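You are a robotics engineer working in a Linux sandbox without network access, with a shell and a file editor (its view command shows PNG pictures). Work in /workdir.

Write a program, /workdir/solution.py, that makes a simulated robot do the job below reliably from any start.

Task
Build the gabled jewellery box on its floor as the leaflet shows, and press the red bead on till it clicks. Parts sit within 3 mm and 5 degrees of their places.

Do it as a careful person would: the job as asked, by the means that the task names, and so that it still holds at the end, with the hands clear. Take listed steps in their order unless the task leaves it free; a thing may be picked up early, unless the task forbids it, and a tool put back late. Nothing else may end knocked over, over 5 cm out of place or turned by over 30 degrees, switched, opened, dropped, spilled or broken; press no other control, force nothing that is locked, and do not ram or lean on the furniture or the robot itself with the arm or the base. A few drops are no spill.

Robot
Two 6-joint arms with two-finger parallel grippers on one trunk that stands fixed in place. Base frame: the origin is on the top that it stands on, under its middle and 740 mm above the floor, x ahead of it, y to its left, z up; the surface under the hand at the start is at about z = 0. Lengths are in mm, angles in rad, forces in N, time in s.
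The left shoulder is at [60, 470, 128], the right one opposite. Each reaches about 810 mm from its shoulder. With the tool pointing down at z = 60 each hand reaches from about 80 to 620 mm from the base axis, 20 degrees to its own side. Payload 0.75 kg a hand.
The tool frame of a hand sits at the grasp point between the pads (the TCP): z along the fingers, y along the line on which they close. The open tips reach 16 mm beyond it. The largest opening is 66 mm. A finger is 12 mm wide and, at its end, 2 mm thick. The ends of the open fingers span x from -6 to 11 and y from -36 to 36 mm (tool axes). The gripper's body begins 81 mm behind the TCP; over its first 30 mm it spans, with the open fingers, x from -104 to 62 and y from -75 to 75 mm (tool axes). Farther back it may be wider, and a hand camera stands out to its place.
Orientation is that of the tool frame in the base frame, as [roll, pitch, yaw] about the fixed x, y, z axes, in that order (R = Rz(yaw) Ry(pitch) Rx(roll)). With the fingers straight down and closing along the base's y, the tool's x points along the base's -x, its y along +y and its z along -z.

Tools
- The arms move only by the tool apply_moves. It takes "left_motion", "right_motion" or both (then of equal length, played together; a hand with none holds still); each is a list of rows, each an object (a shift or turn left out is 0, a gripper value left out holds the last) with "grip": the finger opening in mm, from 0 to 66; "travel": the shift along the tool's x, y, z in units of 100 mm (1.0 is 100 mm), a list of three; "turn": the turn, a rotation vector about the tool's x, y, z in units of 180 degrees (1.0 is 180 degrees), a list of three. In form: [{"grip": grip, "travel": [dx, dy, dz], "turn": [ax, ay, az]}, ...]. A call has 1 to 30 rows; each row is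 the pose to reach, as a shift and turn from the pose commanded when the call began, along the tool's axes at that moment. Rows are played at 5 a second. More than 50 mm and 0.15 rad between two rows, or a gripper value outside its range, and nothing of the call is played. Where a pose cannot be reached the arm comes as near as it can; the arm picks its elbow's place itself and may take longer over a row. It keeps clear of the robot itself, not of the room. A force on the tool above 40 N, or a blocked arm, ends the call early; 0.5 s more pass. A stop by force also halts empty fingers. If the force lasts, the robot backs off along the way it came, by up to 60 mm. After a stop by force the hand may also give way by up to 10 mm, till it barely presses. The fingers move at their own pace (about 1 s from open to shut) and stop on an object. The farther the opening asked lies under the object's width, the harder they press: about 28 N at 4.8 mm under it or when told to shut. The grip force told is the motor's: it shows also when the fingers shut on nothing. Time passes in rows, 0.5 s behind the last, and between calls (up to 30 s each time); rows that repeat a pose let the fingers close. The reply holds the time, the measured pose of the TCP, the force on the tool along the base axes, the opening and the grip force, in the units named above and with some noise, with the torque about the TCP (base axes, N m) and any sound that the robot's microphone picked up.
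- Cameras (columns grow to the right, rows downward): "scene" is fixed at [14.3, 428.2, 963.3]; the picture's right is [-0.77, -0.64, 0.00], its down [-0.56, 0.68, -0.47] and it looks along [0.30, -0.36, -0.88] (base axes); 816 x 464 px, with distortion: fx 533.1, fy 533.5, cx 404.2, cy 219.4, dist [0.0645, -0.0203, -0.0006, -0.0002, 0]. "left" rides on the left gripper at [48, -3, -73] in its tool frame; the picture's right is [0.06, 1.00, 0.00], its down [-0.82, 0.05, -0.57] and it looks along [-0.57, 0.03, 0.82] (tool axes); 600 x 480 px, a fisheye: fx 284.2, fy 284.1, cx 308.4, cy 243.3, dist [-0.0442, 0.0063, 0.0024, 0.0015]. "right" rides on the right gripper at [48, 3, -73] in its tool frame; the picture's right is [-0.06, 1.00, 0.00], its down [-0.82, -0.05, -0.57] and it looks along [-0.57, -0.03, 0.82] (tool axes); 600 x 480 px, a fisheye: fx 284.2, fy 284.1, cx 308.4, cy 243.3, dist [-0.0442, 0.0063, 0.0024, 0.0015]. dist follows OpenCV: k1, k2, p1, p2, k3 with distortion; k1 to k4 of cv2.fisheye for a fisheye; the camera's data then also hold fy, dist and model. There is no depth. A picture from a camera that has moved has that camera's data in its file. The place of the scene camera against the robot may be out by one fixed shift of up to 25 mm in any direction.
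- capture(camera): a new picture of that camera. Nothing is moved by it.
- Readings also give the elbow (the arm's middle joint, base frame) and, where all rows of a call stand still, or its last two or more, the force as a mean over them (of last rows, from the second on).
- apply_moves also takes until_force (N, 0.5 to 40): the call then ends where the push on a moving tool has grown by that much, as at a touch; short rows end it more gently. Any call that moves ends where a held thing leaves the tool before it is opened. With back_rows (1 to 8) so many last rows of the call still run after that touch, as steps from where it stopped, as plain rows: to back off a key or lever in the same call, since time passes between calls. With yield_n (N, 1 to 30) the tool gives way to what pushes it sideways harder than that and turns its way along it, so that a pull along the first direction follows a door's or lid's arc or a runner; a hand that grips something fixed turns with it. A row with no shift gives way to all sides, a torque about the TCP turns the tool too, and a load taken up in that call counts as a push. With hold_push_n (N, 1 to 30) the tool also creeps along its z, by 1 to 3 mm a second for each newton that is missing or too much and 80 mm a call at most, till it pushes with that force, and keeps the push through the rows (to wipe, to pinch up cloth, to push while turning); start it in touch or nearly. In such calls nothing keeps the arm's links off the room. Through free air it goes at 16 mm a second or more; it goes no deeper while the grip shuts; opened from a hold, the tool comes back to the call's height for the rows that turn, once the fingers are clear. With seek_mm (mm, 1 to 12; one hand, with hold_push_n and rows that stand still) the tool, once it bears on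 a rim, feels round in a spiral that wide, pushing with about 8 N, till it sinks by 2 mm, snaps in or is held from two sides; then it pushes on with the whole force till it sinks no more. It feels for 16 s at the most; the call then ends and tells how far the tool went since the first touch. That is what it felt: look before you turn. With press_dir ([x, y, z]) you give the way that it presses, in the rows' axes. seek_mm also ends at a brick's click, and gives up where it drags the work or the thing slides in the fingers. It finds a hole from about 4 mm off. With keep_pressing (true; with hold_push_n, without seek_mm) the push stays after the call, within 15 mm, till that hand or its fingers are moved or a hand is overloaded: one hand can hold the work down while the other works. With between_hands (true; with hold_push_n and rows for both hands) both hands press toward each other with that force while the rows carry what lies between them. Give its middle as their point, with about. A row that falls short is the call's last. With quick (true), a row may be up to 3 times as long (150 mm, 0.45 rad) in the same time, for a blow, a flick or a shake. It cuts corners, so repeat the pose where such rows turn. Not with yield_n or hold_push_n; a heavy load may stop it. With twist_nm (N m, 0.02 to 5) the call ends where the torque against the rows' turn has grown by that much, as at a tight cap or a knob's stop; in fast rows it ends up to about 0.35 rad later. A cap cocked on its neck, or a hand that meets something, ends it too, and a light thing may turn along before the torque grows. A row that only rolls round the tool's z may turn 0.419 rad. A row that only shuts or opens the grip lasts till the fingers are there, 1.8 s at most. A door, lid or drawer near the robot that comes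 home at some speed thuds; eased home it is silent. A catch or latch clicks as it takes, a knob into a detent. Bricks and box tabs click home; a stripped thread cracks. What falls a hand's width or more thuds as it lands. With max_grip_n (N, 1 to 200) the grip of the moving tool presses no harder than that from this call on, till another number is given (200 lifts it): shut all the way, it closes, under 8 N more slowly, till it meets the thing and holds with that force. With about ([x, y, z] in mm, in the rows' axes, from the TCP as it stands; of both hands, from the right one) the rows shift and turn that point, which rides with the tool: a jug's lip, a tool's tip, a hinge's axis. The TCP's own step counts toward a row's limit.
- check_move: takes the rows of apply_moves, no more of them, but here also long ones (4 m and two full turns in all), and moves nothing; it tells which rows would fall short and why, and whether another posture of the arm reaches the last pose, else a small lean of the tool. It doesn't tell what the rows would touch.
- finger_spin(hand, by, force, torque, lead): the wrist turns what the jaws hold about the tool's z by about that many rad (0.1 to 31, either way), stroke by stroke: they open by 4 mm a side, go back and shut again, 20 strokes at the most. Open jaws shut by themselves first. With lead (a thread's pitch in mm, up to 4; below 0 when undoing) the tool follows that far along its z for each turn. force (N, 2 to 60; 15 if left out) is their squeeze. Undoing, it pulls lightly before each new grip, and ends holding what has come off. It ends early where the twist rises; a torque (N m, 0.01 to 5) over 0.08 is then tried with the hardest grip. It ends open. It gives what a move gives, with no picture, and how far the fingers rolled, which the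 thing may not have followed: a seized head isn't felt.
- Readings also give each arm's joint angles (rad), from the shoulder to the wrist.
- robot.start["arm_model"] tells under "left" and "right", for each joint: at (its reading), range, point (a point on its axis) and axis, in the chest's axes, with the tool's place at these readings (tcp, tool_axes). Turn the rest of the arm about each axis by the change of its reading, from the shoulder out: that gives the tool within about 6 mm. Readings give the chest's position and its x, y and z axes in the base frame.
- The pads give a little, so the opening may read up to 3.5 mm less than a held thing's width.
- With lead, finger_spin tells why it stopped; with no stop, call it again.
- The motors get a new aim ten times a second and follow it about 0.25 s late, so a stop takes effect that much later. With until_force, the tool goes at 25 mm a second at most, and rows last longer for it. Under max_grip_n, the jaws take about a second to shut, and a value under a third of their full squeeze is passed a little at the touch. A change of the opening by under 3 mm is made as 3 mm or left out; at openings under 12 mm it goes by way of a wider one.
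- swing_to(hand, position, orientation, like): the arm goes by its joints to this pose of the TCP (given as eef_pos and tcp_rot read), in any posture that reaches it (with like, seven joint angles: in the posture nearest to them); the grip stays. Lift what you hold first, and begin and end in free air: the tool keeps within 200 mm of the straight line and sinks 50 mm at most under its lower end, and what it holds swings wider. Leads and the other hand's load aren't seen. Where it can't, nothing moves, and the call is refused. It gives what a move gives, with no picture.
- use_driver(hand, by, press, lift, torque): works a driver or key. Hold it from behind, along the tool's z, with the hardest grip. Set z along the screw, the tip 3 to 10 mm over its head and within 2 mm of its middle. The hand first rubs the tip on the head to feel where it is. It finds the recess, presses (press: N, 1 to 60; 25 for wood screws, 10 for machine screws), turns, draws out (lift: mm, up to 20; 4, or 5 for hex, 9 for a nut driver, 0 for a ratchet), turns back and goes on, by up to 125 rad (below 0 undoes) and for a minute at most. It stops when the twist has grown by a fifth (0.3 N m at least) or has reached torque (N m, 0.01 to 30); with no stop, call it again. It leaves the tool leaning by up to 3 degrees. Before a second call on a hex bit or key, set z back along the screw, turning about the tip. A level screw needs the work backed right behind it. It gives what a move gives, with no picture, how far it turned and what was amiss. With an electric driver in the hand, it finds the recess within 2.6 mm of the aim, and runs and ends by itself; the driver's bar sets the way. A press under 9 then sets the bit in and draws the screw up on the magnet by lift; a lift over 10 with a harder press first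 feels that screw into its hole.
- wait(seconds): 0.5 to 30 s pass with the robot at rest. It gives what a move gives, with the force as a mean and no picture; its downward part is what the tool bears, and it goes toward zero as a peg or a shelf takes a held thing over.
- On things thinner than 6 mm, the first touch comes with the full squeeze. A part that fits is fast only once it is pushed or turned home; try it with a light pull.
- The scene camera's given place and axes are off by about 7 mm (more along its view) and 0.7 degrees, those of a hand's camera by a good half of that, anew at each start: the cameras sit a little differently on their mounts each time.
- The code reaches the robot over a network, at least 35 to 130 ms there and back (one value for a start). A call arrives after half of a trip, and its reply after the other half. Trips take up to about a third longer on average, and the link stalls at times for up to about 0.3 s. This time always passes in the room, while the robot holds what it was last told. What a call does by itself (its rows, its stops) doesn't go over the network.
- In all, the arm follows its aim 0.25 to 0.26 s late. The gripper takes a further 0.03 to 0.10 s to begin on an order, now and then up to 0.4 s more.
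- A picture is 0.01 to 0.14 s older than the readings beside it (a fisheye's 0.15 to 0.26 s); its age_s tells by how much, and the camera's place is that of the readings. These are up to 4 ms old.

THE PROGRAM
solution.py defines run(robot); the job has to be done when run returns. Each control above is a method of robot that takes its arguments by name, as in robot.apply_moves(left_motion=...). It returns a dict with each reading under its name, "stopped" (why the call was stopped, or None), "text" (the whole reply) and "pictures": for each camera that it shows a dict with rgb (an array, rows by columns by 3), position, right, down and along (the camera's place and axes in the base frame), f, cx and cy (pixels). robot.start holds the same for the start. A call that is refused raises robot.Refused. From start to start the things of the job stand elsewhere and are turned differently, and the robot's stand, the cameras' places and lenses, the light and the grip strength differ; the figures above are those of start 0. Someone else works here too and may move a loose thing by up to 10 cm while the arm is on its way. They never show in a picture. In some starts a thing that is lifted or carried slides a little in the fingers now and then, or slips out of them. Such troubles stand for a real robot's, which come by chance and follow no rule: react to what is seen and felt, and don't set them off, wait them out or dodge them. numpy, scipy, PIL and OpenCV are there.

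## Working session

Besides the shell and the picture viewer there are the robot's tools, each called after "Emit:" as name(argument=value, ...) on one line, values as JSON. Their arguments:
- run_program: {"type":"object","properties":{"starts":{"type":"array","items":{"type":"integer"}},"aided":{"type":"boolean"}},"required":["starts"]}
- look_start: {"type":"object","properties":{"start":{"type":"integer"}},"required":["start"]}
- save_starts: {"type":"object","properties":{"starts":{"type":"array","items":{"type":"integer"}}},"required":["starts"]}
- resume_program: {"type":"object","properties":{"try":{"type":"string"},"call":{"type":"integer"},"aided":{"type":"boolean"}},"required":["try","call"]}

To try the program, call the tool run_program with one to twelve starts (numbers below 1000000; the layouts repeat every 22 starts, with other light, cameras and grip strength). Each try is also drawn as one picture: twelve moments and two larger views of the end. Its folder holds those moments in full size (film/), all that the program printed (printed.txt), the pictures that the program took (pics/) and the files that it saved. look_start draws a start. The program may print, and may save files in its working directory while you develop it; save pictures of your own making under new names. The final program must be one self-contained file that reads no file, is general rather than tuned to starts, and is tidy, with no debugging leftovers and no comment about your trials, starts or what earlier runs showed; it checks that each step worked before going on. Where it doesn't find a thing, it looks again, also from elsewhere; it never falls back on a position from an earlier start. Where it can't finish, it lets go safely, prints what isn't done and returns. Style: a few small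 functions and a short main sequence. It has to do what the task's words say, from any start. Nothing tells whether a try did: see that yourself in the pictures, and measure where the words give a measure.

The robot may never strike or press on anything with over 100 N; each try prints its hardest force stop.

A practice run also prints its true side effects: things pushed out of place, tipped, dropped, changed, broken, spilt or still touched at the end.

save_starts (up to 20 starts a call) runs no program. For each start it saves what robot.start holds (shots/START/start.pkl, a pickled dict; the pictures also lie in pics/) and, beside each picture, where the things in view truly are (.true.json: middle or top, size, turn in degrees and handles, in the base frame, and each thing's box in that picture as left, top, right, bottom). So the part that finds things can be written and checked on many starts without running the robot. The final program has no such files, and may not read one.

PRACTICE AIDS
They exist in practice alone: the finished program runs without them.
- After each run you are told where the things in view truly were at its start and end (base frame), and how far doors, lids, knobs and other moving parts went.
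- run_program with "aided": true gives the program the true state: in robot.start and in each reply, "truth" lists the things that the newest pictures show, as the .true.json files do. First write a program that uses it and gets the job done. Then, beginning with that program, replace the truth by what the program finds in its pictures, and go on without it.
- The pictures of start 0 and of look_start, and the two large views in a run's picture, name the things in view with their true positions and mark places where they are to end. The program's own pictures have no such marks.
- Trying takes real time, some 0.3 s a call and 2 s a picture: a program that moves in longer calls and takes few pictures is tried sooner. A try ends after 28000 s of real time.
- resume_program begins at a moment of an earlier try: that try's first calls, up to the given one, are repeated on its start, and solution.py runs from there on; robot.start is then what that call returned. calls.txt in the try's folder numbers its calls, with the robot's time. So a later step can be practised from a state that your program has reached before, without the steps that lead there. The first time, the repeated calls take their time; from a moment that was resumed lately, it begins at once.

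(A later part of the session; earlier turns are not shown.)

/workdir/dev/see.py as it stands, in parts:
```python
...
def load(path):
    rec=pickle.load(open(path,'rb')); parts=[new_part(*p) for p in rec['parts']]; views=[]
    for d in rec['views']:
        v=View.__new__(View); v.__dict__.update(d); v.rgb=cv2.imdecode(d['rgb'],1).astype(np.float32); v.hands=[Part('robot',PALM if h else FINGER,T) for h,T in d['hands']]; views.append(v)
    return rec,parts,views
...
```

```bash
cd /workdir && cat src/60_work.py; cat dev/lg dev/see.py dev/st.py dev/refit.py
```

```text
# ---------------------------------------------------------------- the workshop

PARK = ((250, 480, 270), 0, 0)
SURVEY = [((280, 260, 270), -60, -15), ((280, 300, 200), 40, 0), ((310, 130, 200), -90, 15), ((230, 60, 210), -10, 25),
          ((370, 340, 190), -150, 5), ((370, 100, 190), -75, 45), ((210, 280, 190), 15, 35)]
COUNTS = {'frame': 1, 'insert': 1, 'panel': 2, 'long wall': 2, 'short wall': 2, 'gable': 2, 'beam': 1, 'post': 4, 'bead': 1}
IN_HAND = (2, 0.7, 2, 0.02, 0.08, 0.02)
AT_REST = (4, 4, 1.5, 0.03, 0.03, 0.08)
SURE = 0.4


class Lost(Trouble):
    def __init__(self, part):
        super().__init__(f'the {part.kind} is not where it was')
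        self.part = part


class Workshop:
    """The two arms and what is known of the parts."""

    def __init__(self, robot):
        self.arms = [Arm(robot, 'left'), Arm(robot, 'right')]
        self.parts = standing_parts()
        self.fixed = self.parts[:2]

    def other(self, arm):
        return self.arms[arm is self.arms[0]]

    def without(self, part):
        return [each for each in self.parts if each is not part]

    # ------------------------------------------------------------ getting about

    def posture(self, arm, place, azimuth, tilt):
        """Joint angles for a pose that is given for the left arm in the robot's base frame."""
        T = pose(pointing(azimuth * arm.sign, tilt), np.multiply(place, (1, arm.sign, 1)))
        return solve_chain(inv(arm.shoulder) @ T)

    def room(self, arm):
        return Room(arm, self.without(arm.load), self.other(arm), [self.other(arm).q])

    def route(self, arm, q):
        load = hand_points(round(arm.gap))
        if arm.load:
            load = np.vstack([load, apply(inv(arm.grasp), thinned(arm.load.shape.points, 8))])
        return self.room(arm).route(q, load)

    def travel(self, arm, q):
        route = self.route(arm, q)
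        if route is None:
            raise Trouble(f'no clear way for the {arm.side} arm')
        for q in route:
            arm.swing(q)

    def park(self, arm):
        q = self.posture(arm, *PARK)
        if np.abs(q - arm.q).max() > 0.1:
            self.travel(arm, q)

    # ------------------------------------------------------------ looking

    def look(self, *arms):
        reply = arms[0].rest()
        for arm in self.arms:
            arm.read(reply)
            if arm.load:
                arm.load.T = arm.tool() @ inv(arm.grasp)
        return [arm.look(self.other(arm)) for arm in arms]

    def calibrate(self):
        """Lets each arm look at the kit from all sides, and learn from it where its hand truly is."""
        views = []
        for arm in self.arms[::-1]:
            arm.swing(self.posture(arm, *PARK))
        for arm in self.arms:
            for stop in SURVEY:
                arm.swing(self.posture(arm, *stop))
                view, = self.look(arm)
                view.spread = np.repeat((60, 0.1) if len(arm.sightings) < 4 else (5, 0.02), 3)
                locate_camera(view, self.parts, 40 if len(arm.sightings) < 2 else 4)
                if view.match > SURE:
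                    arm.learn(view)
                    view.expected, view.spread = view.T, np.repeat((0.3, 0.001), 3)
                    views.append(view)
            arm.swing(self.posture(arm, *PARK))
            if len(arm.sightings) < 4:
                raise Trouble(f'the {arm.side} camera does not find the kit')
        return views

    def survey(self):
        """Views of the whole table from both hands, from somewhat other places each time."""
        views = []
        for arm in self.arms:
            self.park(self.other(arm))
            arm.grip(66)
            for place, azimuth, tilt in SURVEY:
                q = self.posture(arm, place + RANDOM.uniform(-25, 25, 3) + 30 * Z, azimuth + RANDOM.uniform(-15, 15), tilt)
                if arm.strain(q) < np.inf and self.room(arm).clearance_at(q, hand_points(66)) > 25 and self.route(arm, q):
                    self.travel(arm, q)
                    views += self.look(arm)
            self.park(arm)
        fit(views, self.parts, reaches=(5, 3), trusted=self.fixed)
        return views

    def missing(self):
        return [kind for kind, count in COUNTS.items() for _ in range(count - sum(p.kind == kind for p in self.parts))]

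    def find_missing(self, views):
        evidence = Evidence(views, self.parts)
        for kind in self.missing():
            part, quality = search(kind, evidence)
            if quality > SURE:
                self.parts.append(part)
                evidence.add(part)

    def locate(self, part, views, frame, spread, props={}):
        """Fits a part that lies near where it was thought to be, with its props; searches wider if that fails."""
        expected, fits = part.T, [(0.6 * SURE, {each: each.T for each in [part, *props]})]
        for wide in (False, True):
            if wide:
                part.T = Evidence(views, self.without(part)).climb(part.shape, frame, expected, 3 * np.array(spread))
            free = {part: (part.T @ inv(expected) @ frame, spread)}
            for each, (seat, play) in props.items():
                each.T, free[each] = seat, (seat, play)
            quality = fit(views, self.parts, free, (12, 8, 5, 3)[wide:], self.fixed)[0]
            fits.append((quality - 0.4 * SURE * wide, {each: each.T for each in free}))
            if quality > SURE:
                break
        quality, poses = max(fits, key=lambda tried: tried[0])
        for each, T in poses.items():
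            each.T = T
        if poses is fits[0][1]:
            raise Lost(part)
        return quality

    def measure(self, arm, step, spread=IN_HAND):
        """Finds, with both cameras, how the part lies in the fingers and where its supports stand."""
        views = self.look(arm, self.other(arm))
        self.locate(arm.load, views, arm.tool() @ pose(p=PAD), spread, step.props())
        arm.grasp = inv(arm.load.T) @ arm.tool()

    def watch(self, arm, part, T, lowest, supports):
        """Brings the other arm's camera to where it sees the part go in at pose T."""
        watcher, there = self.other(arm), new_part(part.kind, T)
        hands = hand_parts(T @ arm.grasp, arm.gap)
        points = np.vstack([thinned(each.points(), 12) for each in [there, *supports]])
        target = there.middle() - 0.25 * np.ptp(there.points()[:, 2]) * Z
        room = Room(watcher, self.parts, arm, arm.joints(between(arm.tool(), lowest @ arm.grasp, [0, 0.5, 1])))
        eye = (T @ arm.grasp @ arm.mount)[:3, 3]
        for q in viewpoints(watcher, room, target, points, self.without(part) + [there] + hands, eye):
            if self.route(watcher, q):
                return self.travel(watcher, q)
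        raise Trouble('no place to watch from')

    # ------------------------------------------------------------ handling

    def plan(self, step):
        """The easiest plan for a step, if need be one that first puts a part down for a new grasp."""
        parts = [part for part in self.parts if part.kind == step.kind and part not in self.fixed]
        for planner in (direct_plan, plan_by_way_of_table):
            plans = [planner([Room(arm, self.without(part)) for arm in self.arms], part, step.goals, step.depth + HOVER)
                     for part in parts]
            if any(plans):
                return min(filter(None, plans), key=lambda plan: plan.cost), planner is direct_plan
        raise Trouble(f'no {step.kind} within reach')

    def take(self, plan):
        arm, part = plan.arm, plan.part
        self.park(self.other(arm))
        arm.grip(plan.width + SLACK)
        self.travel(arm, arm.joints(shifted(part.T @ plan.grasp, LIFT * Z)))
        self.locate(part, self.look(arm), own_frame(part), AT_REST)
        T = part.T @ plan.grasp
        arm.slide(shifted(T, 14 * Z))
        arm.slide(T)
        arm.grip(0)
        if not plan.width - 4.5 < arm.gap < plan.width + 2:
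            arm.grip(plan.width + SLACK)
            arm.slide(shifted(T, LIFT * Z))
            raise Lost(part)
        x = untwist(inv(T @ pose(p=PAD)) @ arm.tool() @ pose(p=PAD)) * [1, 0, 1, 0, 1, 0]
        arm.load, arm.grasp = part, plan.grasp @ pose(p=PAD) @ twist(x) @ pose(p=-PAD)
        arm.slide(shifted(arm.tool(), LIFT * Z))

    def release(self, plan, rise):
        arm = plan.arm
        arm.load.T, arm.load = arm.tool() @ inv(arm.grasp), None
        arm.grip(plan.width + SLACK)
        arm.slide(shifted(arm.tool(), rise * Z))

    def put_down(self, plan):
        arm = plan.arm
        self.travel(arm, arm.joints(shifted(plan.goal @ arm.grasp, LIFT * Z)))
        arm.slide(shifted(plan.goal @ arm.grasp, 12 * Z))
        arm.slide(shifted(plan.goal @ arm.grasp, -1 * Z))
        self.release(plan, LIFT)
        self.locate(plan.part, self.look(arm), own_frame(plan.part), AT_REST)

    def line_up(self, arm, step, entry, aside):
        """Brings the held part to just over its way in."""
        for k in range(10):
            goal = shifted(entry() @ pose(p=aside * X), 3.5 * Z - 0.3 * arm.outward())
            misses = step.misses(arm.load, goal)
            miss, slack = misses.mean(0), step.slack * (1 + k / 8)
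            straight = gap_between(arm.load.T, goal)[1] < 1 + k / 8 and np.ptp(misses, axis=0).max() < 2 * slack
            if straight and np.abs(misses[:, :2]).max() < slack and abs(miss[2]) < 2.5:
                return
            share = 0.7 if norm(miss) < 3 else 1
            arm.come_down(arm.aim_along(share * miss) if straight else arm.aim_for(between(arm.load.T, goal, share) @ arm.grasp))
            self.measure(arm, step, STEADY)

    def enter(self, arm, step, entry, aside):
        """Tries once to get the held part started in its place; comes up again if it does not go."""
        self.line_up(arm, step, entry, aside)
        free = arm.aim
        arm.sink((step.misses(arm.load, entry())[:, 2].mean() - 5) * Z)
        for k in range(4):
            self.measure(arm, step)
            misses = step.misses(arm.load, entry())
            if misses[:, 2].min() > 2.2:
                return True
            if step.stir and k < 3:
                arm.stir(misses.mean(0) * [1, 1, 0] - 0.7 * arm.outward() - 0.5 * Z, step.stir)
            elif k == 0 and misses[:, 2].min() > 0.8:
                arm.sink(-3 * Z)
            else:
                break
        arm.come_down(free)
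        self.measure(arm, step)
        return False

    def put_in(self, plan, step):
        arm, part = plan.arm, plan.part

        def entry():
            return shifted(step.offset() @ plan.goal, step.depth * Z)

        self.travel(arm, arm.joints(shifted(entry(), HOVER * Z) @ arm.grasp))
        self.watch(arm, part, shifted(entry(), 4 * Z), plan.goal, step.props())
        self.measure(arm, step)
        arm.come_down(arm.aim_for(shifted(entry(), 14 * Z) @ arm.grasp))
        self.measure(arm, step, STEADY)
        goal = step.offset() @ plan.goal
        if not any(self.enter(arm, step, entry, aside) for aside in TRIALS):
            raise Trouble(f'the {step.kind} does not go in')
        self.lower(arm, step, goal)
        self.release(plan, LIFT)

    def lower(self, arm, step, goal):
        """Lets a part that has entered down to its seat in stages, and eases it on where it sticks."""
        stuck, stride = 0, 8
        while stuck < 3:
            miss, free = step.misses(arm.load, goal).mean(0), arm.aim
            if miss[2] > -1.3:
                break
            way = np.r_[0.7 * miss[:2], max(miss[2] - 1.5, -stride)]
            arm.sink(way)
            with contextlib.suppress(Lost):
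                self.measure(arm, step)
            left = step.misses(arm.load, goal).mean(0)
            stride = 16
            if left[2] - miss[2] < -0.35 * way[2] and left[2] < -1.3:
                stuck, stride = stuck + 1, 6
                if way[2] < -8:
                    arm.play([(free + arm.aim) / 2])
                arm.stir(left * [1, 1, 0], 4)
                with contextlib.suppress(Lost):
                    self.measure(arm, step)

    def check(self, plan, step):
        views = self.look(plan.arm, self.other(plan.arm))
        step.part, goal = plan.part, step.offset() @ plan.goal
        plan.part.T = shifted(goal, np.clip(plan.part.T[2, 3] - goal[2, 3] - 3, 0, None) * Z)
        self.locate(plan.part, views, own_frame(plan.part), (2, 2, 3, 0.03, 0.03, 0.05), step.props())
        distance, angle = gap_between(plan.part.T, plan.goal)
        if distance > 2.4 or angle > 4:
            raise Trouble(f'the {step.kind} is not seated')
        if step.kind in PLAY:
            plan.part.T = goal
            fit(views, self.parts, {plan.part: (goal, np.array(PLAY[step.kind]) * [2, 2, 1, 1, 1, 1])}, (5, 3), self.fixed)
        step.seat = plan.part.T
        self.fixed.append(plan.part)

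    def recover(self, trouble):
        """Forgets a part that has gone astray, and looks for it anew."""
        lost = [trouble.part] if isinstance(trouble, Lost) else []
        for arm in self.arms:
            arm.rest()
            if arm.load and arm.gap < 1.5:
                lost, arm.load = [arm.load], None
            elif arm.load:
                raise trouble
        self.parts = [part for part in self.parts if part not in lost]
        if self.missing():
            self.find_missing(self.survey())

    def install(self, step):
        for attempt in range(5):
            try:
                plan, direct = self.plan(step)
                self.take(plan)
                if not direct:
                    self.put_down(plan)
                    continue
                self.put_in(plan, step)
                return self.check(plan, step)
            except Trouble as trouble:
                self.recover(trouble)
        raise Trouble(f'the {step.kind} is not in')


HOVER = 28.
STEADY = (1, 0.7, 1, 0.01, 0.02, 0.01)
TRIALS = (0, 0, 0.7, -0.7, 0, 1.3, -1.3, 0.7, -0.7, 0, 2, -2)
#!/bin/bash
# lg RUN [from-step [to-step]]: compact log
f=$(ls -d /workdir/runs/$1* | head -1)/log.txt
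awk -v a=${2:-0} -v b=${3:-99} '/ STEP /{k=$4} k>=a && k<=b' $f | grep -v -E "${SKIP:-grip|watch|slide}" | sed -E 's/^ *([0-9]+) +[0-9]+ +/\1 /; s/ (long |short )?[a-z]+ q/ q/; s/OFF //' | cut -c1-${W:-150}
from draw import *
import os
def load(path):
    rec=pickle.load(open(path,'rb')); parts=[new_part(*p) for p in rec['parts']]; views=[]
    for d in rec['views']:
        v=View.__new__(View); v.__dict__.update(d); v.rgb=cv2.imdecode(d['rgb'],1).astype(np.float32); v.hands=[Part('robot',PALM if h else FINGER,T) for h,T in d['hands']]; views.append(v)
    return rec,parts,views
def folder(r): return r if os.path.isdir(r) else sorted(glob.glob(f'/workdir/runs/{r}*'))[0]
if __name__=='__main__':
    o=dict(a.split('=') for a in sys.argv[2:] if '=' in a); ims=[]; R=float(o.get('r',110)); S=float(o.get('s',2))
    for n in [a for a in sys.argv[2:] if '=' not in a]:
        rec,parts,views=load(folder(sys.argv[1])+'/v%03d.pkl'%int(n)); p=parts[rec['part']]
        for k,v in enumerate(views):
            if 'v' in o and k!=int(o['v']): continue
            c=v.pixels(apply(p.T,np.array([[0,0,float(o['z'])]])) if 'z' in o else p.middle()[None])[0]
            raw='raw' in o
            ims.append(overlay(v,[] if raw else parts,scale=S,hits='hits' in o,hands='hands' in o,crop=(c,R) if R else None,label=f'{n} {v.side}',gamma=float(o.get('g',0.7))))
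    sheet(ims,int(o.get('c',2)))
from see import *
def state(run,k):
    s = pickle.load(open(folder(run)+'/state%02d.pkl'%k, 'rb')); shop = Workshop.__new__(Workshop); shop.arms = []
    for d in s['arms']:
        arm = Arm.__new__(Arm); arm.__dict__.update(d); shop.arms.append(arm)
    shop.parts = [new_part(*p) for p in s['parts']]; shop.fixed = [shop.parts[i] for i in s['fixed']]
    steps = instructions()
    for j,(step, i) in enumerate(zip(steps, s['steps'])):
        step.part = None if i is None else shop.parts[i]; step.seat = s['seats'][j] if 'seats' in s else step.part and step.part.T
    return shop,steps
def describe(T):
    z=T[:3,2]; return 'az%.0f t%.0f %s'%(np.degrees(np.arctan2(z[1],z[0])),np.degrees(np.arccos(min(1,-z[2]))),'^' if T[2,0]>0.05 else 'v')
from see import *
def refit(run,n,**kw):
    rec,parts,views=load(folder(run)+'/v%03d.pkl'%n)
    shop=Workshop.__new__(Workshop); shop.parts=[new_part(*p) for p in rec['before']]; shop.fixed=[shop.parts[i] for i in rec['fixed']]
    for v in views: v.T=v.expected
    p=shop.parts[rec['part']]; sup=[shop.parts[i] for i in rec['supports']]
    try: q=shop.locate(p,views,rec['frame'],rec['spread'],dict(zip(sup,rec['props'])) if 'props' in rec else {s:(at(*np.sign(s.T[:2,3])*[41,80],28,90*round(np.degrees(np.arctan2(s.T[1,0],s.T[0,0]))/90)),PLAY['post']) if s.kind=='post' else (s.T,PLAY[s.kind]) for s in sup})
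    except Lost: q=0
    return q,p,sup,shop,views
if __name__=='__main__':
    o=dict(a.split('=') for a in sys.argv[2:] if '=' in a); ims=[]
    for n in [int(a) for a in sys.argv[2:] if '=' not in a]:
        q,p,sup,shop,views=refit(sys.argv[1],n)
        e=lambda p: (p.T[:3,3].round(1).tolist(), np.degrees(Rotation.from_matrix(p.T[:3,:3]).as_euler('xyz')).round(1).tolist())
        print(n,'q%.2f'%q,*e(p),'|',*[e(s) for s in sup], ['%.2f'%v.match for v in views])
        for k,v in enumerate(views):
            if 'v' in o and k!=int(o['v']): continue
            ims.append(overlay(v,shop.parts,scale=float(o.get('s',2)),hits='hits' in o,hands=False,crop=(v.pixels(p.middle()[None])[0],float(o.get('r',120))),label=f'{n} {v.side}',gamma=0.7))
    sheet(ims,int(o.get('c',3)))
```

Emit:
run_program(starts=[13,0,4])

```text
start 13: the program ran to its end; ended at 1025 s after 869 calls; force stops 0; side effects: jewel knob is still touched; picture: runs/026_start13/film.png
truly, at the start (base frame, mm): grooved post middle [434.0, 312.0, 60.0], turned -90.0 degrees; grooved post middle [376.0, 312.0, 60.0], turned -90.0 degrees; grooved post middle [318.0, 312.0, 60.0], turned -90.0 degrees; grooved post middle [260.0, 312.0, 60.0], turned -90.0 degrees; long wall middle [264.0, -275.0, 50.0], turned -90.0 degrees; short wall middle [264.0, -422.0, 50.0], turned -90.0 degrees; long wall middle [206.0, -275.0, 50.0], turned -90.0 degrees; short wall middle [206.0, -422.0, 50.0], turned -90.0 degrees; ring insert middle [416.0, -275.0, 38.0], turned -90.0 degrees; eaves frame middle [412.0, 170.0, 24.0], turned -90.0 degrees; pointed gable middle [334.0, -422.0, 45.0], turned -90.0 degrees; pointed gable middle [409.0, -422.0, 45.0], turned -90.0 degrees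; roof panel middle [303.0, 170.0, 25.0], turned -90.0 degrees; roof panel middle [215.0, 170.0, 25.0], turned -90.0 degrees; ridge beam middle [140.0, -35.0, 11.0], turned 76.0 degrees; ridge bead middle [112.0, 123.0, 8.0], turned -144.0 degrees
truly, at the end (base frame, mm): grooved post middle [298.0, 10.0, 64.0], turned 90.0 degrees; grooved post middle [298.0, -150.0, 64.0], turned -180.0 degrees; grooved post middle [380.0, -150.0, 64.0], turned -92.0 degrees; long wall middle [298.0, -69.0, 66.0], turned -89.0 degrees; short wall middle [338.0, -150.0, 66.0], turned 0.0 degrees; eaves frame middle [339.0, -70.0, 116.0], turned -90.0 degrees; pointed gable middle [339.0, -132.0, 137.0], turned -180.0 degrees; pointed gable middle [339.0, -9.0, 137.0], turned -180.0 degrees; roof panel middle [373.0, -71.0, 143.0], turned 90.0 degrees; roof panel middle [304.0, -69.0, 143.0], turned -90.0 degrees; ridge beam middle [339.0, -71.0, 170.0], turned 90.0 degrees; ridge bead middle [339.0, -71.0, 222.0], turned 84.0 degrees; jewellery box floor middle [339.0, -70.0, 20.0], turned -90.0 degrees; jewellery kit board middle [324.0, -70.0, 12.0], turned -90.0 degrees; jewellery kit leaflet middle [589.0, -70.0, 133.0], turned -90.0 degrees
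684 panel Trouble('stopped in row 2 (left hand): the held thing left the tool; t
866 bead Lost('the bead is not where it was')
FAILED 866 RuntimeError(Lost('the bead is not where it was'))

start 0: the program ran to its end; ended at 495 s after 426 calls; force stops 0; side effects: jewel short is still touched; picture: runs/026_start0/film.png
truly, at the start (base frame, mm): grooved post middle [434.0, 312.0, 60.0], turned -90.0 degrees; grooved post middle [376.0, 312.0, 60.0], turned -90.0 degrees; grooved post middle [318.0, 312.0, 60.0], turned -90.0 degrees; grooved post middle [260.0, 312.0, 60.0], turned -90.0 degrees; long wall middle [264.0, -275.0, 50.0], turned -90.0 degrees; short wall middle [264.0, -422.0, 50.0], turned -90.0 degrees; long wall middle [206.0, -275.0, 50.0], turned -90.0 degrees; short wall middle [206.0, -422.0, 50.0], turned -90.0 degrees; ring insert middle [392.0, -269.0, 38.0], turned -17.0 degrees; eaves frame middle [412.0, 170.0, 24.0], turned -90.0 degrees; pointed gable middle [334.0, -422.0, 45.0], turned -90.0 degrees; pointed gable middle [409.0, -422.0, 45.0], turned -90.0 degrees; roof panel middle [303.0, 170.0, 25.0], turned -90.0 degrees; roof panel middle [182.0, 172.0, 25.0], turned 77.0 degrees; ridge beam middle [119.0, -194.0, 11.0], turned 105.0 degrees; ridge bead middle [204.0, 312.0, 20.0], turned -90.0 degrees
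truly, at the end (base frame, mm): grooved post middle [298.0, 10.0, 64.0], turned 90.0 degrees; grooved post middle [381.0, 10.0, 64.0], turned 1.0 degrees; grooved post middle [298.0, -151.0, 64.0], turned 180.0 degrees; grooved post middle [380.0, -150.0, 64.0], turned -91.0 degrees; long wall middle [380.0, -71.0, 66.0], turned -91.0 degrees; short wall middle [337.0, 9.0, 146.0], turned 0.0 degrees; long wall middle [299.0, -72.0, 66.0], turned -90.0 degrees; short wall middle [206.0, -422.0, 50.0], turned -90.0 degrees; ring insert middle [392.0, -269.0, 38.0], turned -17.0 degrees; eaves frame middle [412.0, 170.0, 24.0], turned -90.0 degrees; pointed gable middle [334.0, -422.0, 45.0], turned -90.0 degrees; pointed gable middle [409.0, -422.0, 45.0], turned -90.0 degrees; roof panel middle [303.0, 170.0, 25.0], turned -90.0 degrees; roof panel middle [182.0, 172.0, 25.0], turned 77.0 degrees; ridge beam middle [119.0, -194.0, 11.0], turned 105.0 degrees; ridge bead middle [204.0, 312.0, 20.0], turned -90.0 degrees
FAILED 423 Refused('row 1 steps farther than a row can; nothing moved')

start 4: the program ran to its end; ended at 843 s after 769 calls; force stops 0; side effects: none; picture: runs/026_start4/film.png
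truly, at the start (base frame, mm): grooved post middle [484.0, 312.0, 60.0], turned -90.0 degrees; grooved post middle [426.0, 312.0, 60.0], turned -90.0 degrees; grooved post middle [368.0, 312.0, 60.0], turned -90.0 degrees; grooved post middle [310.0, 312.0, 60.0], turned -90.0 degrees; long wall middle [314.0, -275.0, 50.0], turned -90.0 degrees; short wall middle [314.0, -422.0, 50.0], turned -90.0 degrees; long wall middle [256.0, -275.0, 50.0], turned -90.0 degrees; short wall middle [256.0, -422.0, 50.0], turned -90.0 degrees; ring insert middle [413.0, -262.0, 38.0], turned -177.0 degrees; eaves frame middle [462.0, 170.0, 24.0], turned -90.0 degrees; pointed gable middle [384.0, -422.0, 45.0], turned -90.0 degrees; pointed gable middle [459.0, -422.0, 45.0], turned -90.0 degrees; roof panel middle [353.0, 170.0, 25.0], turned -90.0 degrees; roof panel middle [192.0, 97.0, 20.0], turned 77.0 degrees; ridge beam middle [213.0, -130.0, 21.0], turned 173.0 degrees; ridge bead middle [310.0, 56.0, 20.0], turned -70.0 degrees
truly, at the end (base frame, mm): grooved post middle [348.0, 10.0, 64.0], turned 90.0 degrees; grooved post middle [430.0, -150.0, 64.0], turned -90.0 degrees; grooved post middle [348.0, -150.0, 64.0], turned -179.0 degrees; long wall middle [348.0, -70.0, 66.0], turned -90.0 degrees; short wall middle [389.0, -150.0, 66.0], turned 0.0 degrees; eaves frame middle [389.0, -70.0, 116.0], turned -90.0 degrees; pointed gable middle [389.0, -8.0, 138.0], turned -180.0 degrees; pointed gable middle [389.0, -132.0, 138.0], turned 0.0 degrees; roof panel middle [423.0, -70.0, 143.0], turned 90.0 degrees; roof panel middle [355.0, -70.0, 143.0], turned -90.0 degrees; ridge beam middle [212.0, -130.0, 21.0], turned 173.0 degrees; jewellery box floor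 middle [389.0, -70.0, 20.0], turned -90.0 degrees; jewellery kit board middle [374.0, -70.0, 12.0], turned -90.0 degrees; jewellery kit leaflet middle [642.0, -98.0, 133.0], turned -89.0 degrees
765 beam Trouble('no beam within reach')
FAILED 765 RuntimeError(Trouble('no beam within reach'))
```

View /workdir/runs/026_start13/film.png

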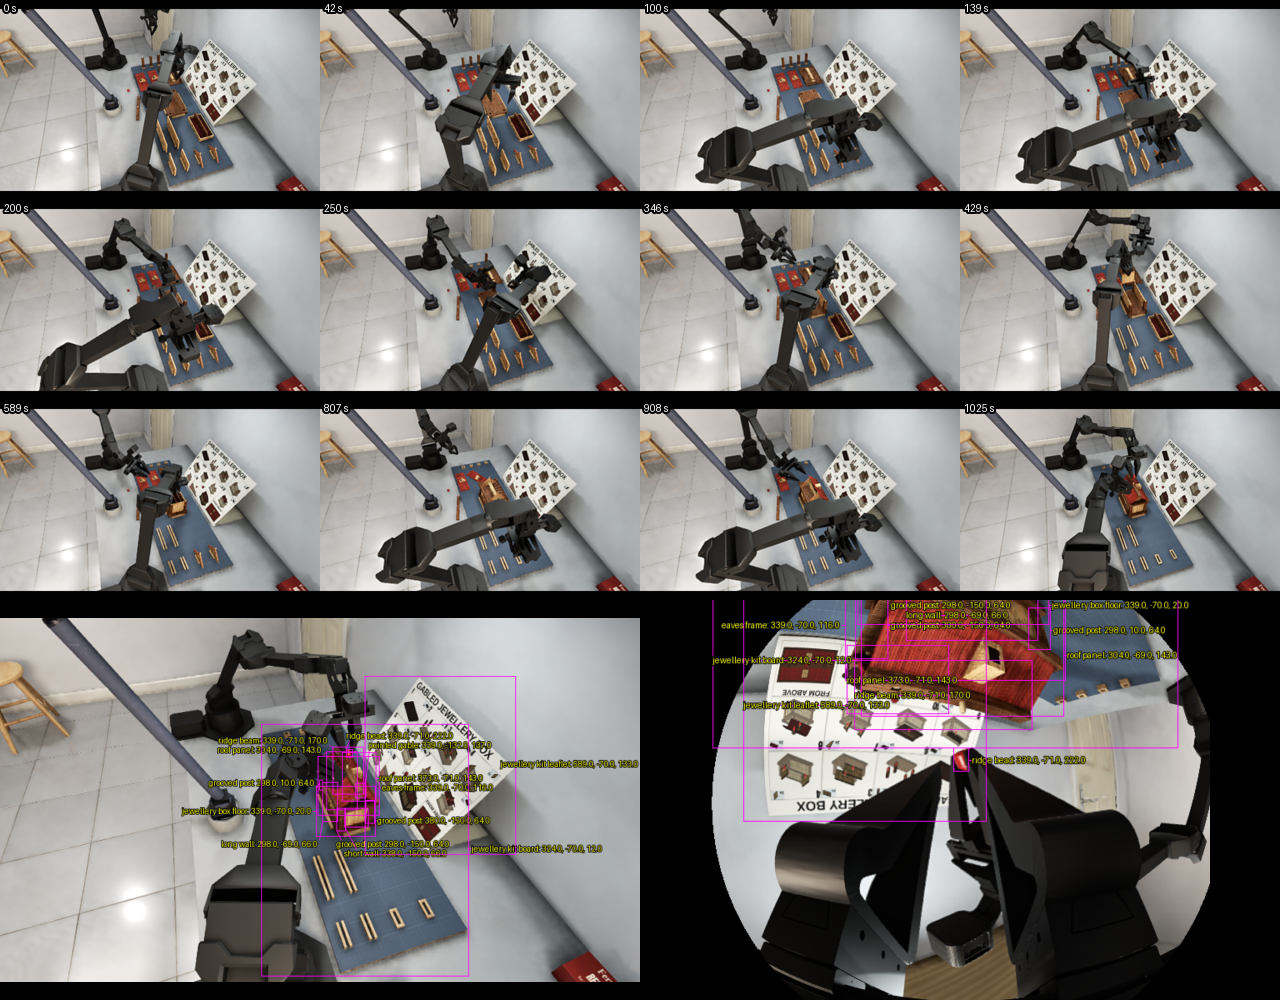

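```bash
cd /workdir; W=170 dev/lg 026_start13 12
```

```text
671 STEP 12 panel
671 TAKE panel left [-36 240 12] az-180 t9 -> [-5 225 12] az30 t10 cost 3.35 cpu 194
676 v129 q0.97 d0.8/1.0  0.85/0.8
684 >> apply_moves stopped in row 2 (left hand): the held thing left the tool; the commanded pose is now the measured one left joints allow a turn about the tool's z of: 
684 TROUBLE Trouble('stopped in row 2 (left hand): the held thing left the tool; the commanded pose is now the measured one') [-2 220 53] [-89 -415 270]
731 found 130 panel[-10 241 25][-0.0 -0.0 1.0] missing [] cpu 221
731 TAKE panel right [-9 241 12] az30 t55 -> [25 -0 134] az-0 t10 cost 0.52 cpu 221
736 v131 q0.88 d0.3/0.3  0.86/0.8
746 v132 q0.81 d0.5/0.6 [-0.5 -0.8 29.0][0.1 0.6 -0.2] 0.73/0.4 0.76/0.9
750 v133 q0.75 d0.3/0.1 [-0.5 0.1 21.2][0.4 -0.5 0.5] 0.72/0.4 0.72/0.8
754 v134 q0.62 d0.7/0.1 [-1.2 -0.1 5.5][0.6 -0.8 0.6] 0.69/0.6 0.61/0.6
758 v135 q0.67 d0.2/0.1 [0.3 -1.1 3.5][0.6 -0.8 0.7] 0.67/0.5 0.62/0.8
759 sink [-0.0 -0.0 -8.5] F [1 3 3]
762 v136 q0.64 d0.4/0.1 [0.1 -1.3 -3.2][0.6 -0.7 0.9] 0.66/0.8 0.61/0.4
763 sink [-0.6 0.8 -6.3] F [2 5 6]
766 v137 q0.67 d0.5/1.0 [0.4 -0.6 -7.3][0.0 -0.6 0.8] 0.67/0.6 0.62/0.6
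771 v138 q0.78 d1.4/0.5 [0.1 -1.0 -7.3][0.0 -0.3 0.2] 0.77/0.6 0.66/0.4
771 STEP 13 panel
771 TAKE panel left [-124 240 13] az2 t5 -> [-25 0 134] az0 t50 cost 0.44 cpu 232
777 v139 q0.97 d0.6/0.9  0.93/0.5
787 v140 q0.91 d0.8/0.4 [-1.6 -0.1 27.6][-0.5 0.5 0.7] 0.78/0.5 0.72/0.5
791 v141 q0.85 d0.2/0.1 [0.6 -2.0 19.4][-0.3 -0.1 0.1] 0.77/0.4 0.70/0.4
795 v142 q0.86 d0.4/0.1 [-0.9 1.0 2.4][-0.1 -0.0 0.0] 0.79/0.6 0.62/0.2
796 sink [-0.0 -0.0 -7.4] F [-0 -4 3]
799 v143 q0.92 d0.2/0.0 [-0.6 0.6 -5.8][-0.2 -0.1 0.0] 0.88/0.5 0.64/0.5
800 sink [0.7 -0.6 -3.7] F [-1 4 2]
803 v144 q0.95 d0.2/0.0 [-0.7 0.6 -7.1][-0.2 -0.3 -0.0] 0.89/0.6 0.66/0.4
808 v145 q0.94 d1.1/0.2 [-0.7 0.7 -7.3][0.1 -0.2 -0.0] 0.90/0.4 0.67/0.6
808 STEP 14 beam
808 TAKE beam right [-199 35 0] az103 t15 -> [0 0 159] az120 t15 cost 6.08 cpu 244
814 v146 q0.87 d0.6/1.1  0.87/0.6
824 v147 q0.57 d1.4/0.6 [1.7 0.6 30.9][0.6 -0.3 0.9] 0.67/0.5 0.63/0.7
828 v148 q0.66 d0.2/0.0 [0.2 1.8 14.1][0.2 0.2 0.4] 0.79/0.4 0.61/0.8
832 v149 q0.74 d0.1/0.1 [-0.4 -0.6 1.8][-0.0 0.3 0.7] 0.86/0.5 0.60/0.8
833 sink [-0.0 -0.0 -6.8] F [3 5 2]
836 v150 q0.70 d0.4/0.6 [-0.6 -1.5 -6.3][-0.5 0.4 0.2] 0.86/0.6 0.59/0.8
837 sink [0.5 1.0 -5.2] F [1 2 2]
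840 v151 q0.70 d0.3/0.2 [0.4 -0.4 -6.7][-0.3 0.2 0.3] 0.81/0.5 0.59/1.0
841 stir [-0.3 0.3 -0.0] F [4 4 6]
844 v152 q0.76 d0.2/0.2 [-0.2 -0.6 -9.3][-0.0 0.3 0.4] 0.81/0.4 0.66/0.9
849 v153 q0.71 d1.2/0.2 [-0.4 -0.8 -9.3][-0.1 -0.1 0.5] 0.85/0.1 0.63/0.9
849 STEP 15 bead
849 TAKE bead left [-230 190 -0] az46 t5 -> [0 0 170] az-90 t30 cost 2.16 cpu 255
855 v154 q0.59 d0.8/0.3  0.75/0.9
866 v155 q-1.00 d0.0/0.0 [1.1 0.2 31.6][-0.5 -0.2 -0.0] 0.75/0.6 0.78/0.4
866 TROUBLE Lost('the bead is not where it was') [1 1 231] [-76 -64 256]
866 _stop:1464 <- <lambda>:1465 <- g:1429 <- install:1391 <- run:1493 RuntimeError(Lost('the bead is not where it was'))
```

```bash
cd /workdir && export OMP_NUM_THREADS=1; SKIP=xxx W=230 dev/lg 026_start13 12 12 | head -14; echo; W=150 dev/lg 026_start0 4 | tail -60; cd dev && python3 see.py 026_start13 154 155 r=45 s=6 c=3 && cp ../my/a.png ../my/b.png && python3 see.py 026_start13 154 155 r=45 s=6 c=3 raw=1
```

```text
671 STEP 12 panel
671 TAKE panel left [-36 240 12] az-180 t9 -> [-5 225 12] az30 t10 cost 3.35 cpu 194
673 grip l 34 gap 34.2 moved [0.1 -0.2 -0.2][-0.0 -0.0 -0.1]
676 v129 q0.97 d0.8/1.0  0.85/0.8
677 slide l miss [-0.3 -0.4 -0.4][-0.1 0.2 0.1] F [1 -1 2] gap 34.2
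678 slide l miss [-0.9 0.0 -0.3][-0.1 0.2 0.1] F [-1 -2 3] gap 34.2
679 grip l 0 gap 21.0 moved [0.3 0.5 -0.8][0.1 -0.1 -0.1]
680 slide l miss [0.8 1.5 1.3][0.3 0.1 -0.4] F [-1 0 -5] gap 21.0
683 slide l miss [-0.1 -2.0 5.2][-0.2 -0.1 -0.3] F [-1 1 14] gap 19.0
684 >> apply_moves stopped in row 2 (left hand): the held thing left the tool; the commanded pose is now the measured one left joints allow a turn about the tool's z of: [4.538, -1.396] | stopped in row 2 (left hand): the held thi
684 TROUBLE Trouble('stopped in row 2 (left hand): the held thing left the tool; the commanded pose is now the measured one') [-2 220 53] [-89 -415 270]
687 grip l 66 gap 65.5 moved [1.3 -1.7 1.3][-0.4 -0.3 -0.2]
710 grip r 66 gap 66.1 moved [-0.7 -0.3 0.3][-0.1 0.2 -0.1]
731 found 130 panel[-10 241 25][-0.0 -0.0 1.0] missing [] cpu 221

249 v039 q0.91 d0.2/0.1 [0.1 -0.8 3.2][0.2 0.0 0.2] 0.75/0.4 0.73/0.9
250 sink [-0.0 -0.0 -8.2] F [0 2 5]
253 v040 q0.90 d1.2/1.2 [0.8 -0.8 -0.7][-0.6 0.0 0.0] 0.76/0.3 0.71/0.8
257 v041 q0.88 d0.8/0.5 [0.1 -2.2 3.8][-1.4 -0.0 0.3] 0.73/0.4 0.70/1.0
261 v042 q0.90 d0.3/0.1 [-0.9 -1.1 3.8][-0.6 0.0 -0.0] 0.75/0.5 0.70/0.8
265 v043 q0.90 d0.2/0.0 [0.8 -1.0 3.2][-0.1 -0.3 -0.4] 0.75/0.3 0.71/0.8
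269 v044 q0.89 d0.2/0.1 [0.4 0.5 4.3][-0.2 -0.2 -0.3] 0.74/0.4 0.70/0.9
273 v045 q0.75 d0.3/0.2 [-0.5 0.4 2.8][-0.1 -0.2 -0.3] 0.64/0.4 0.74/1.0
274 sink [-0.0 -0.0 -7.8] F [0 1 2]
277 v046 q0.90 d0.7/0.3 [0.1 0.0 -4.3][-0.3 -0.1 -0.3] 0.74/0.5 0.69/0.8
278 sink [-0.1 -0.0 -8.0] F [-0 1 3]
281 v047 q0.86 d0.2/0.1 [-0.1 -0.4 -12.3][-0.2 -0.2 -0.5] 0.75/0.5 0.71/0.9
282 sink [-0.0 0.2 -16.0] F [1 1 3]
285 v048 q0.81 d0.4/0.2 [-0.0 -1.3 -28.8][-0.5 -0.4 -0.5] 0.78/0.3 0.67/0.7
286 sink [-0.1 0.9 -16.0] F [0 1 3]
289 v049 q0.81 d0.4/0.4 [0.8 -0.6 -44.4][-0.2 -0.3 -0.4] 0.78/0.4 0.68/0.7
290 sink [-0.7 0.4 -16.0] F [1 1 3]
293 v050 q0.78 d1.7/0.5 [-0.0 0.7 -61.2][-0.0 -0.1 -0.2] 0.81/0.4 0.71/0.6
294 sink [-0.1 -0.4 -16.0] F [1 1 2]
297 v051 q0.58 d0.4/0.4 [0.5 0.3 -75.9][-0.3 -0.4 -0.5] 0.71/0.5 0.68/0.6
302 v052 q0.65 d0.7/0.5 [0.5 -0.2 -76.2][0.1 -0.2 -0.6] 0.77/0.3 0.66/0.7
302 STEP 5 long wall
302 TAKE long wall right [-133 -205 12] az90 t5 -> [-41 0 28] az90 t5 cost 0.00 cpu 115
308 v053 q0.95 d1.0/0.2  0.86/0.7
318 v054 q0.82 d1.0/0.1 [1.2 1.8 30.2][0.2 -0.4 0.3] 0.82/0.3 0.76/1.1
322 v055 q0.89 d0.2/0.1 [-2.8 4.9 17.1][0.3 -0.1 -0.2] 0.81/0.4 0.77/1.0
326 v056 q0.79 d0.1/0.2 [0.1 -0.9 1.7][0.2 0.1 -0.2] 0.78/0.4 0.75/0.8
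327 sink [-0.0 -0.0 -6.7] F [2 2 3]
330 v057 q0.80 d0.5/0.2 [0.0 -1.2 -4.1][0.4 0.2 -0.1] 0.76/0.3 0.73/1.0
331 sink [-0.0 0.9 -8.0] F [0 1 2]
334 v058 q0.78 d0.1/0.2 [0.3 -0.9 -11.0][0.4 0.2 -0.3] 0.80/0.3 0.75/1.0
335 sink [-0.3 0.6 -16.0] F [2 0 3]
338 v059 q0.77 d0.4/0.5 [1.3 -0.6 -27.0][0.5 -0.4 -0.5] 0.75/0.4 0.75/1.1
339 sink [-1.0 0.4 -16.0] F [0 2 2]
342 v060 q0.86 d0.5/0.2 [1.2 -1.0 -42.8][0.4 -0.5 -0.5] 0.76/0.4 0.76/0.9
343 sink [-0.9 0.6 -16.0] F [1 1 2]
346 v061 q0.79 d0.4/0.3 [0.6 -0.3 -58.8][0.4 -0.1 -0.6] 0.72/0.6 0.77/0.9
347 sink [-0.5 0.2 -16.0] F [1 1 3]
350 v062 q0.75 d0.3/0.2 [0.1 -0.5 -75.2][0.3 -0.1 -0.7] 0.68/0.4 0.78/0.8
355 v063 q0.86 d0.1/0.5 [0.0 -0.1 -76.1][0.0 -0.0 -0.7] 0.82/0.3 0.76/0.8
355 STEP 6 short wall
355 TAKE short wall right [-75 -352 12] az-90 t20 -> [0 80 28] az-0 t20 cost 1.25 cpu 123
361 v064 q0.64 d1.3/0.6  0.67/0.3
371 v065 q0.77 d2.0/0.3 [-2.0 2.2 30.7][0.6 0.1 0.1] 0.78/0.5 0.78/0.8
375 v066 q0.73 d0.4/0.4 [-4.5 3.9 11.9][-0.6 0.0 1.0] 0.78/0.5 0.77/0.9
379 v067 q0.66 d2.3/2.0 [-1.6 1.0 5.7][0.3 1.7 0.4] 0.56/3.4 0.73/0.7
383 v068 q0.62 d2.3/1.8 [-3.1 0.6 4.1][0.3 2.4 -0.0] 0.72/1.3 0.76/0.7
387 v069 q0.60 d2.5/1.8 [-3.0 -1.4 3.9][0.0 1.7 0.2] 0.55/2.6 0.72/0.7
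391 v070 q0.74 d1.1/1.8 [0.2 -2.0 2.0][-0.4 2.0 -0.2] 0.77/0.2 0.76/1.1
395 v071 q0.56 d2.6/2.0 [-3.2 0.5 4.3][0.2 2.5 0.1] 0.60/3.3 0.75/0.7
399 v072 q0.66 d2.4/2.0 [-2.4 -0.0 5.1][-0.3 1.8 -0.7] 0.47/2.9 0.74/0.7
403 v073 q0.50 d1.5/1.5 [-2.6 1.0 4.2][0.2 2.1 -0.1] 0.46/3.0 0.72/0.6
407 v074 q0.47 d1.4/1.6 [-1.8 -0.8 3.9][0.4 2.1 -0.4] 0.43/3.5 0.68/0.7
411 v075 q0.62 d0.8/1.3 [-1.9 -1.6 3.4][-0.3 2.4 -0.1] 0.73/0.1 0.73/0.8
415 v076 q0.47 d2.8/2.0 [-2.3 0.5 3.4][-0.3 2.3 -0.1] 0.58/3.2 0.71/0.6
416 sink [-0.0 -0.0 -8.4] F [2 7 6]
419 v077 q0.73 d10.7/11.9 [-10.1 -0.2 0.3][0.2 14.0 -0.4] 0.73/1.3 0.73/0.6
423 v078 q0.81 d0.6/0.2 [-12.1 0.3 6.4][0.1 14.7 -0.2] 0.74/0.4 0.76/0.6
423 REFUSED apply_moves row 1 steps farther than a row can; nothing moved
423 _answer:54 <- call:68 <- call:1417 <- play:845 <- glide:875 <- come_down:879 <- line_up:1292 <- enter:1297 <- <genexpr>:1327 <- put_in:1327 <- ins
```

View /workdir/my/a.png

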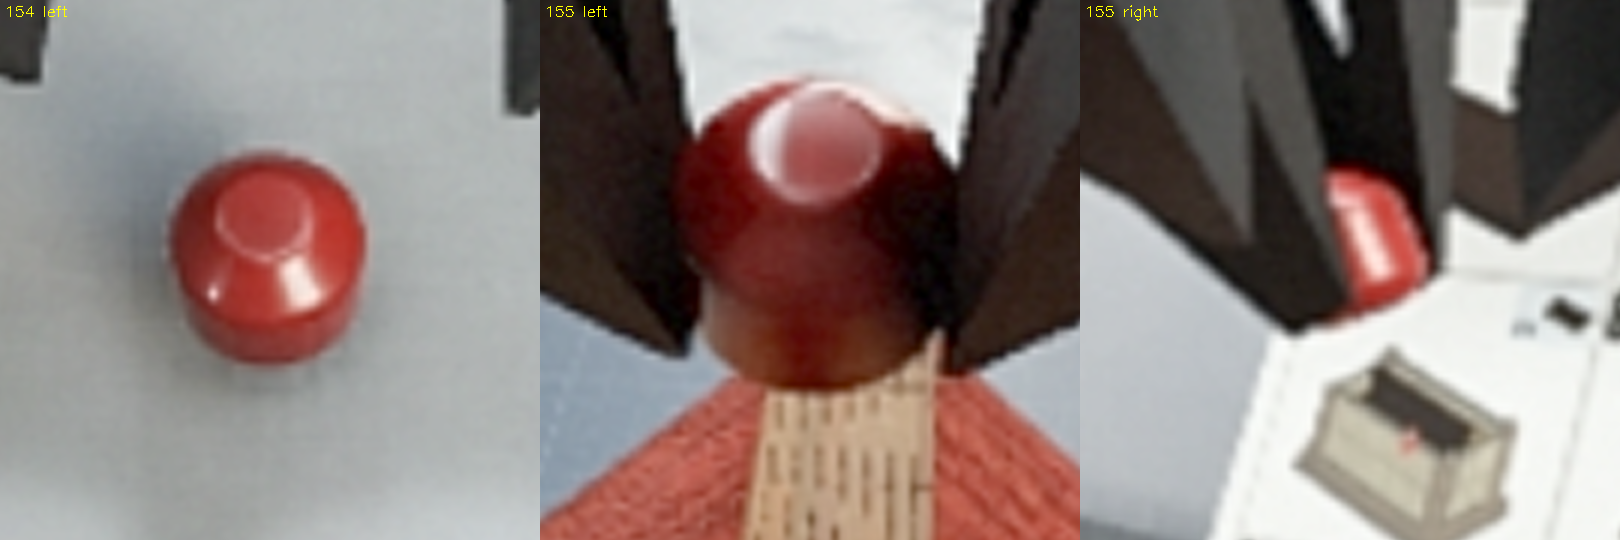

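View /workdir/my/b.png

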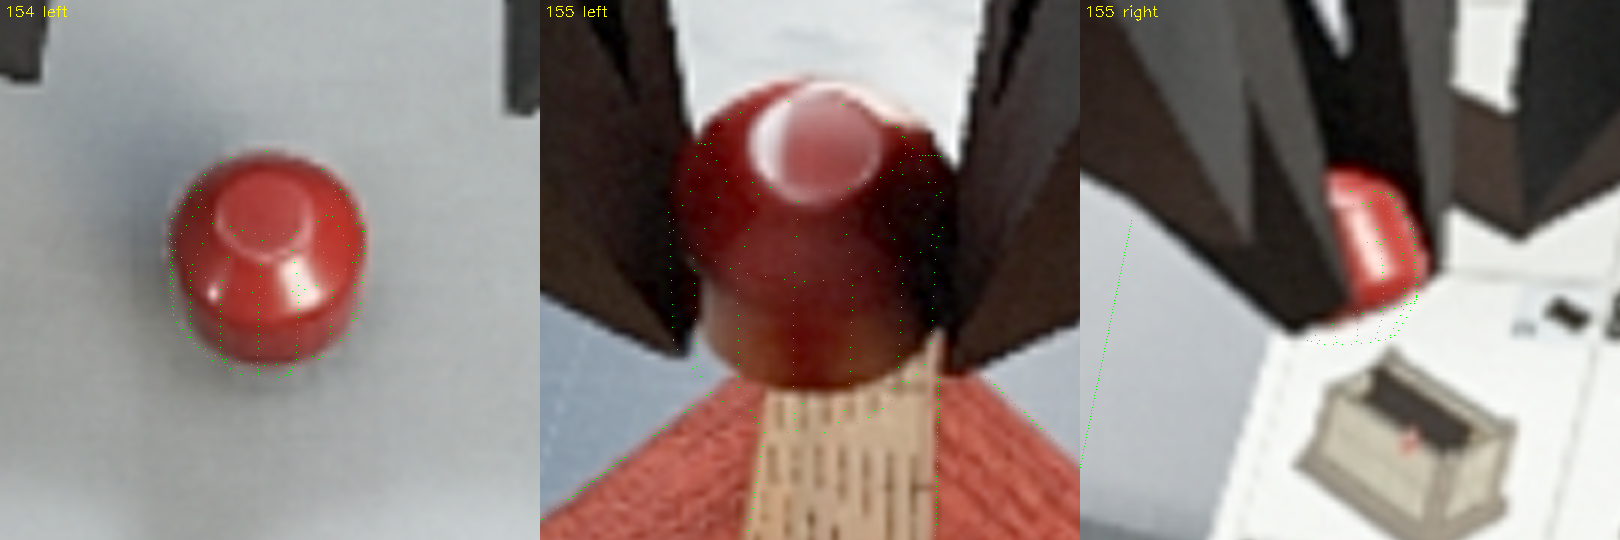

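```bash
cd /workdir && export OMP_NUM_THREADS=1; python3 - <<'E'
import json,glob
for s in (0,12,13):
    f=glob.glob(f'shots/{s}/pics/*scene.true.json')[0]
    d=json.load(open(f))
    L=d if isinstance(d,list) else list(d.values())[0]
    for t in L:
        if any(w in str(t.get('name')) for w in ('bead','beam','leaflet')): print(s,t)
E
cd dev && python3 see.py 026_start0 66 67 70 r=130 s=2.2 c=3 hits=1 v=0 && cp ../my/a.png ../my/b.png && python3 see.py 026_start0 66 67 70 r=130 s=2.2 c=3 v=1
```

```text
Traceback (most recent call last):
  File "<stdin>", line 6, in <module>
TypeError: 'float' object is not iterable
```

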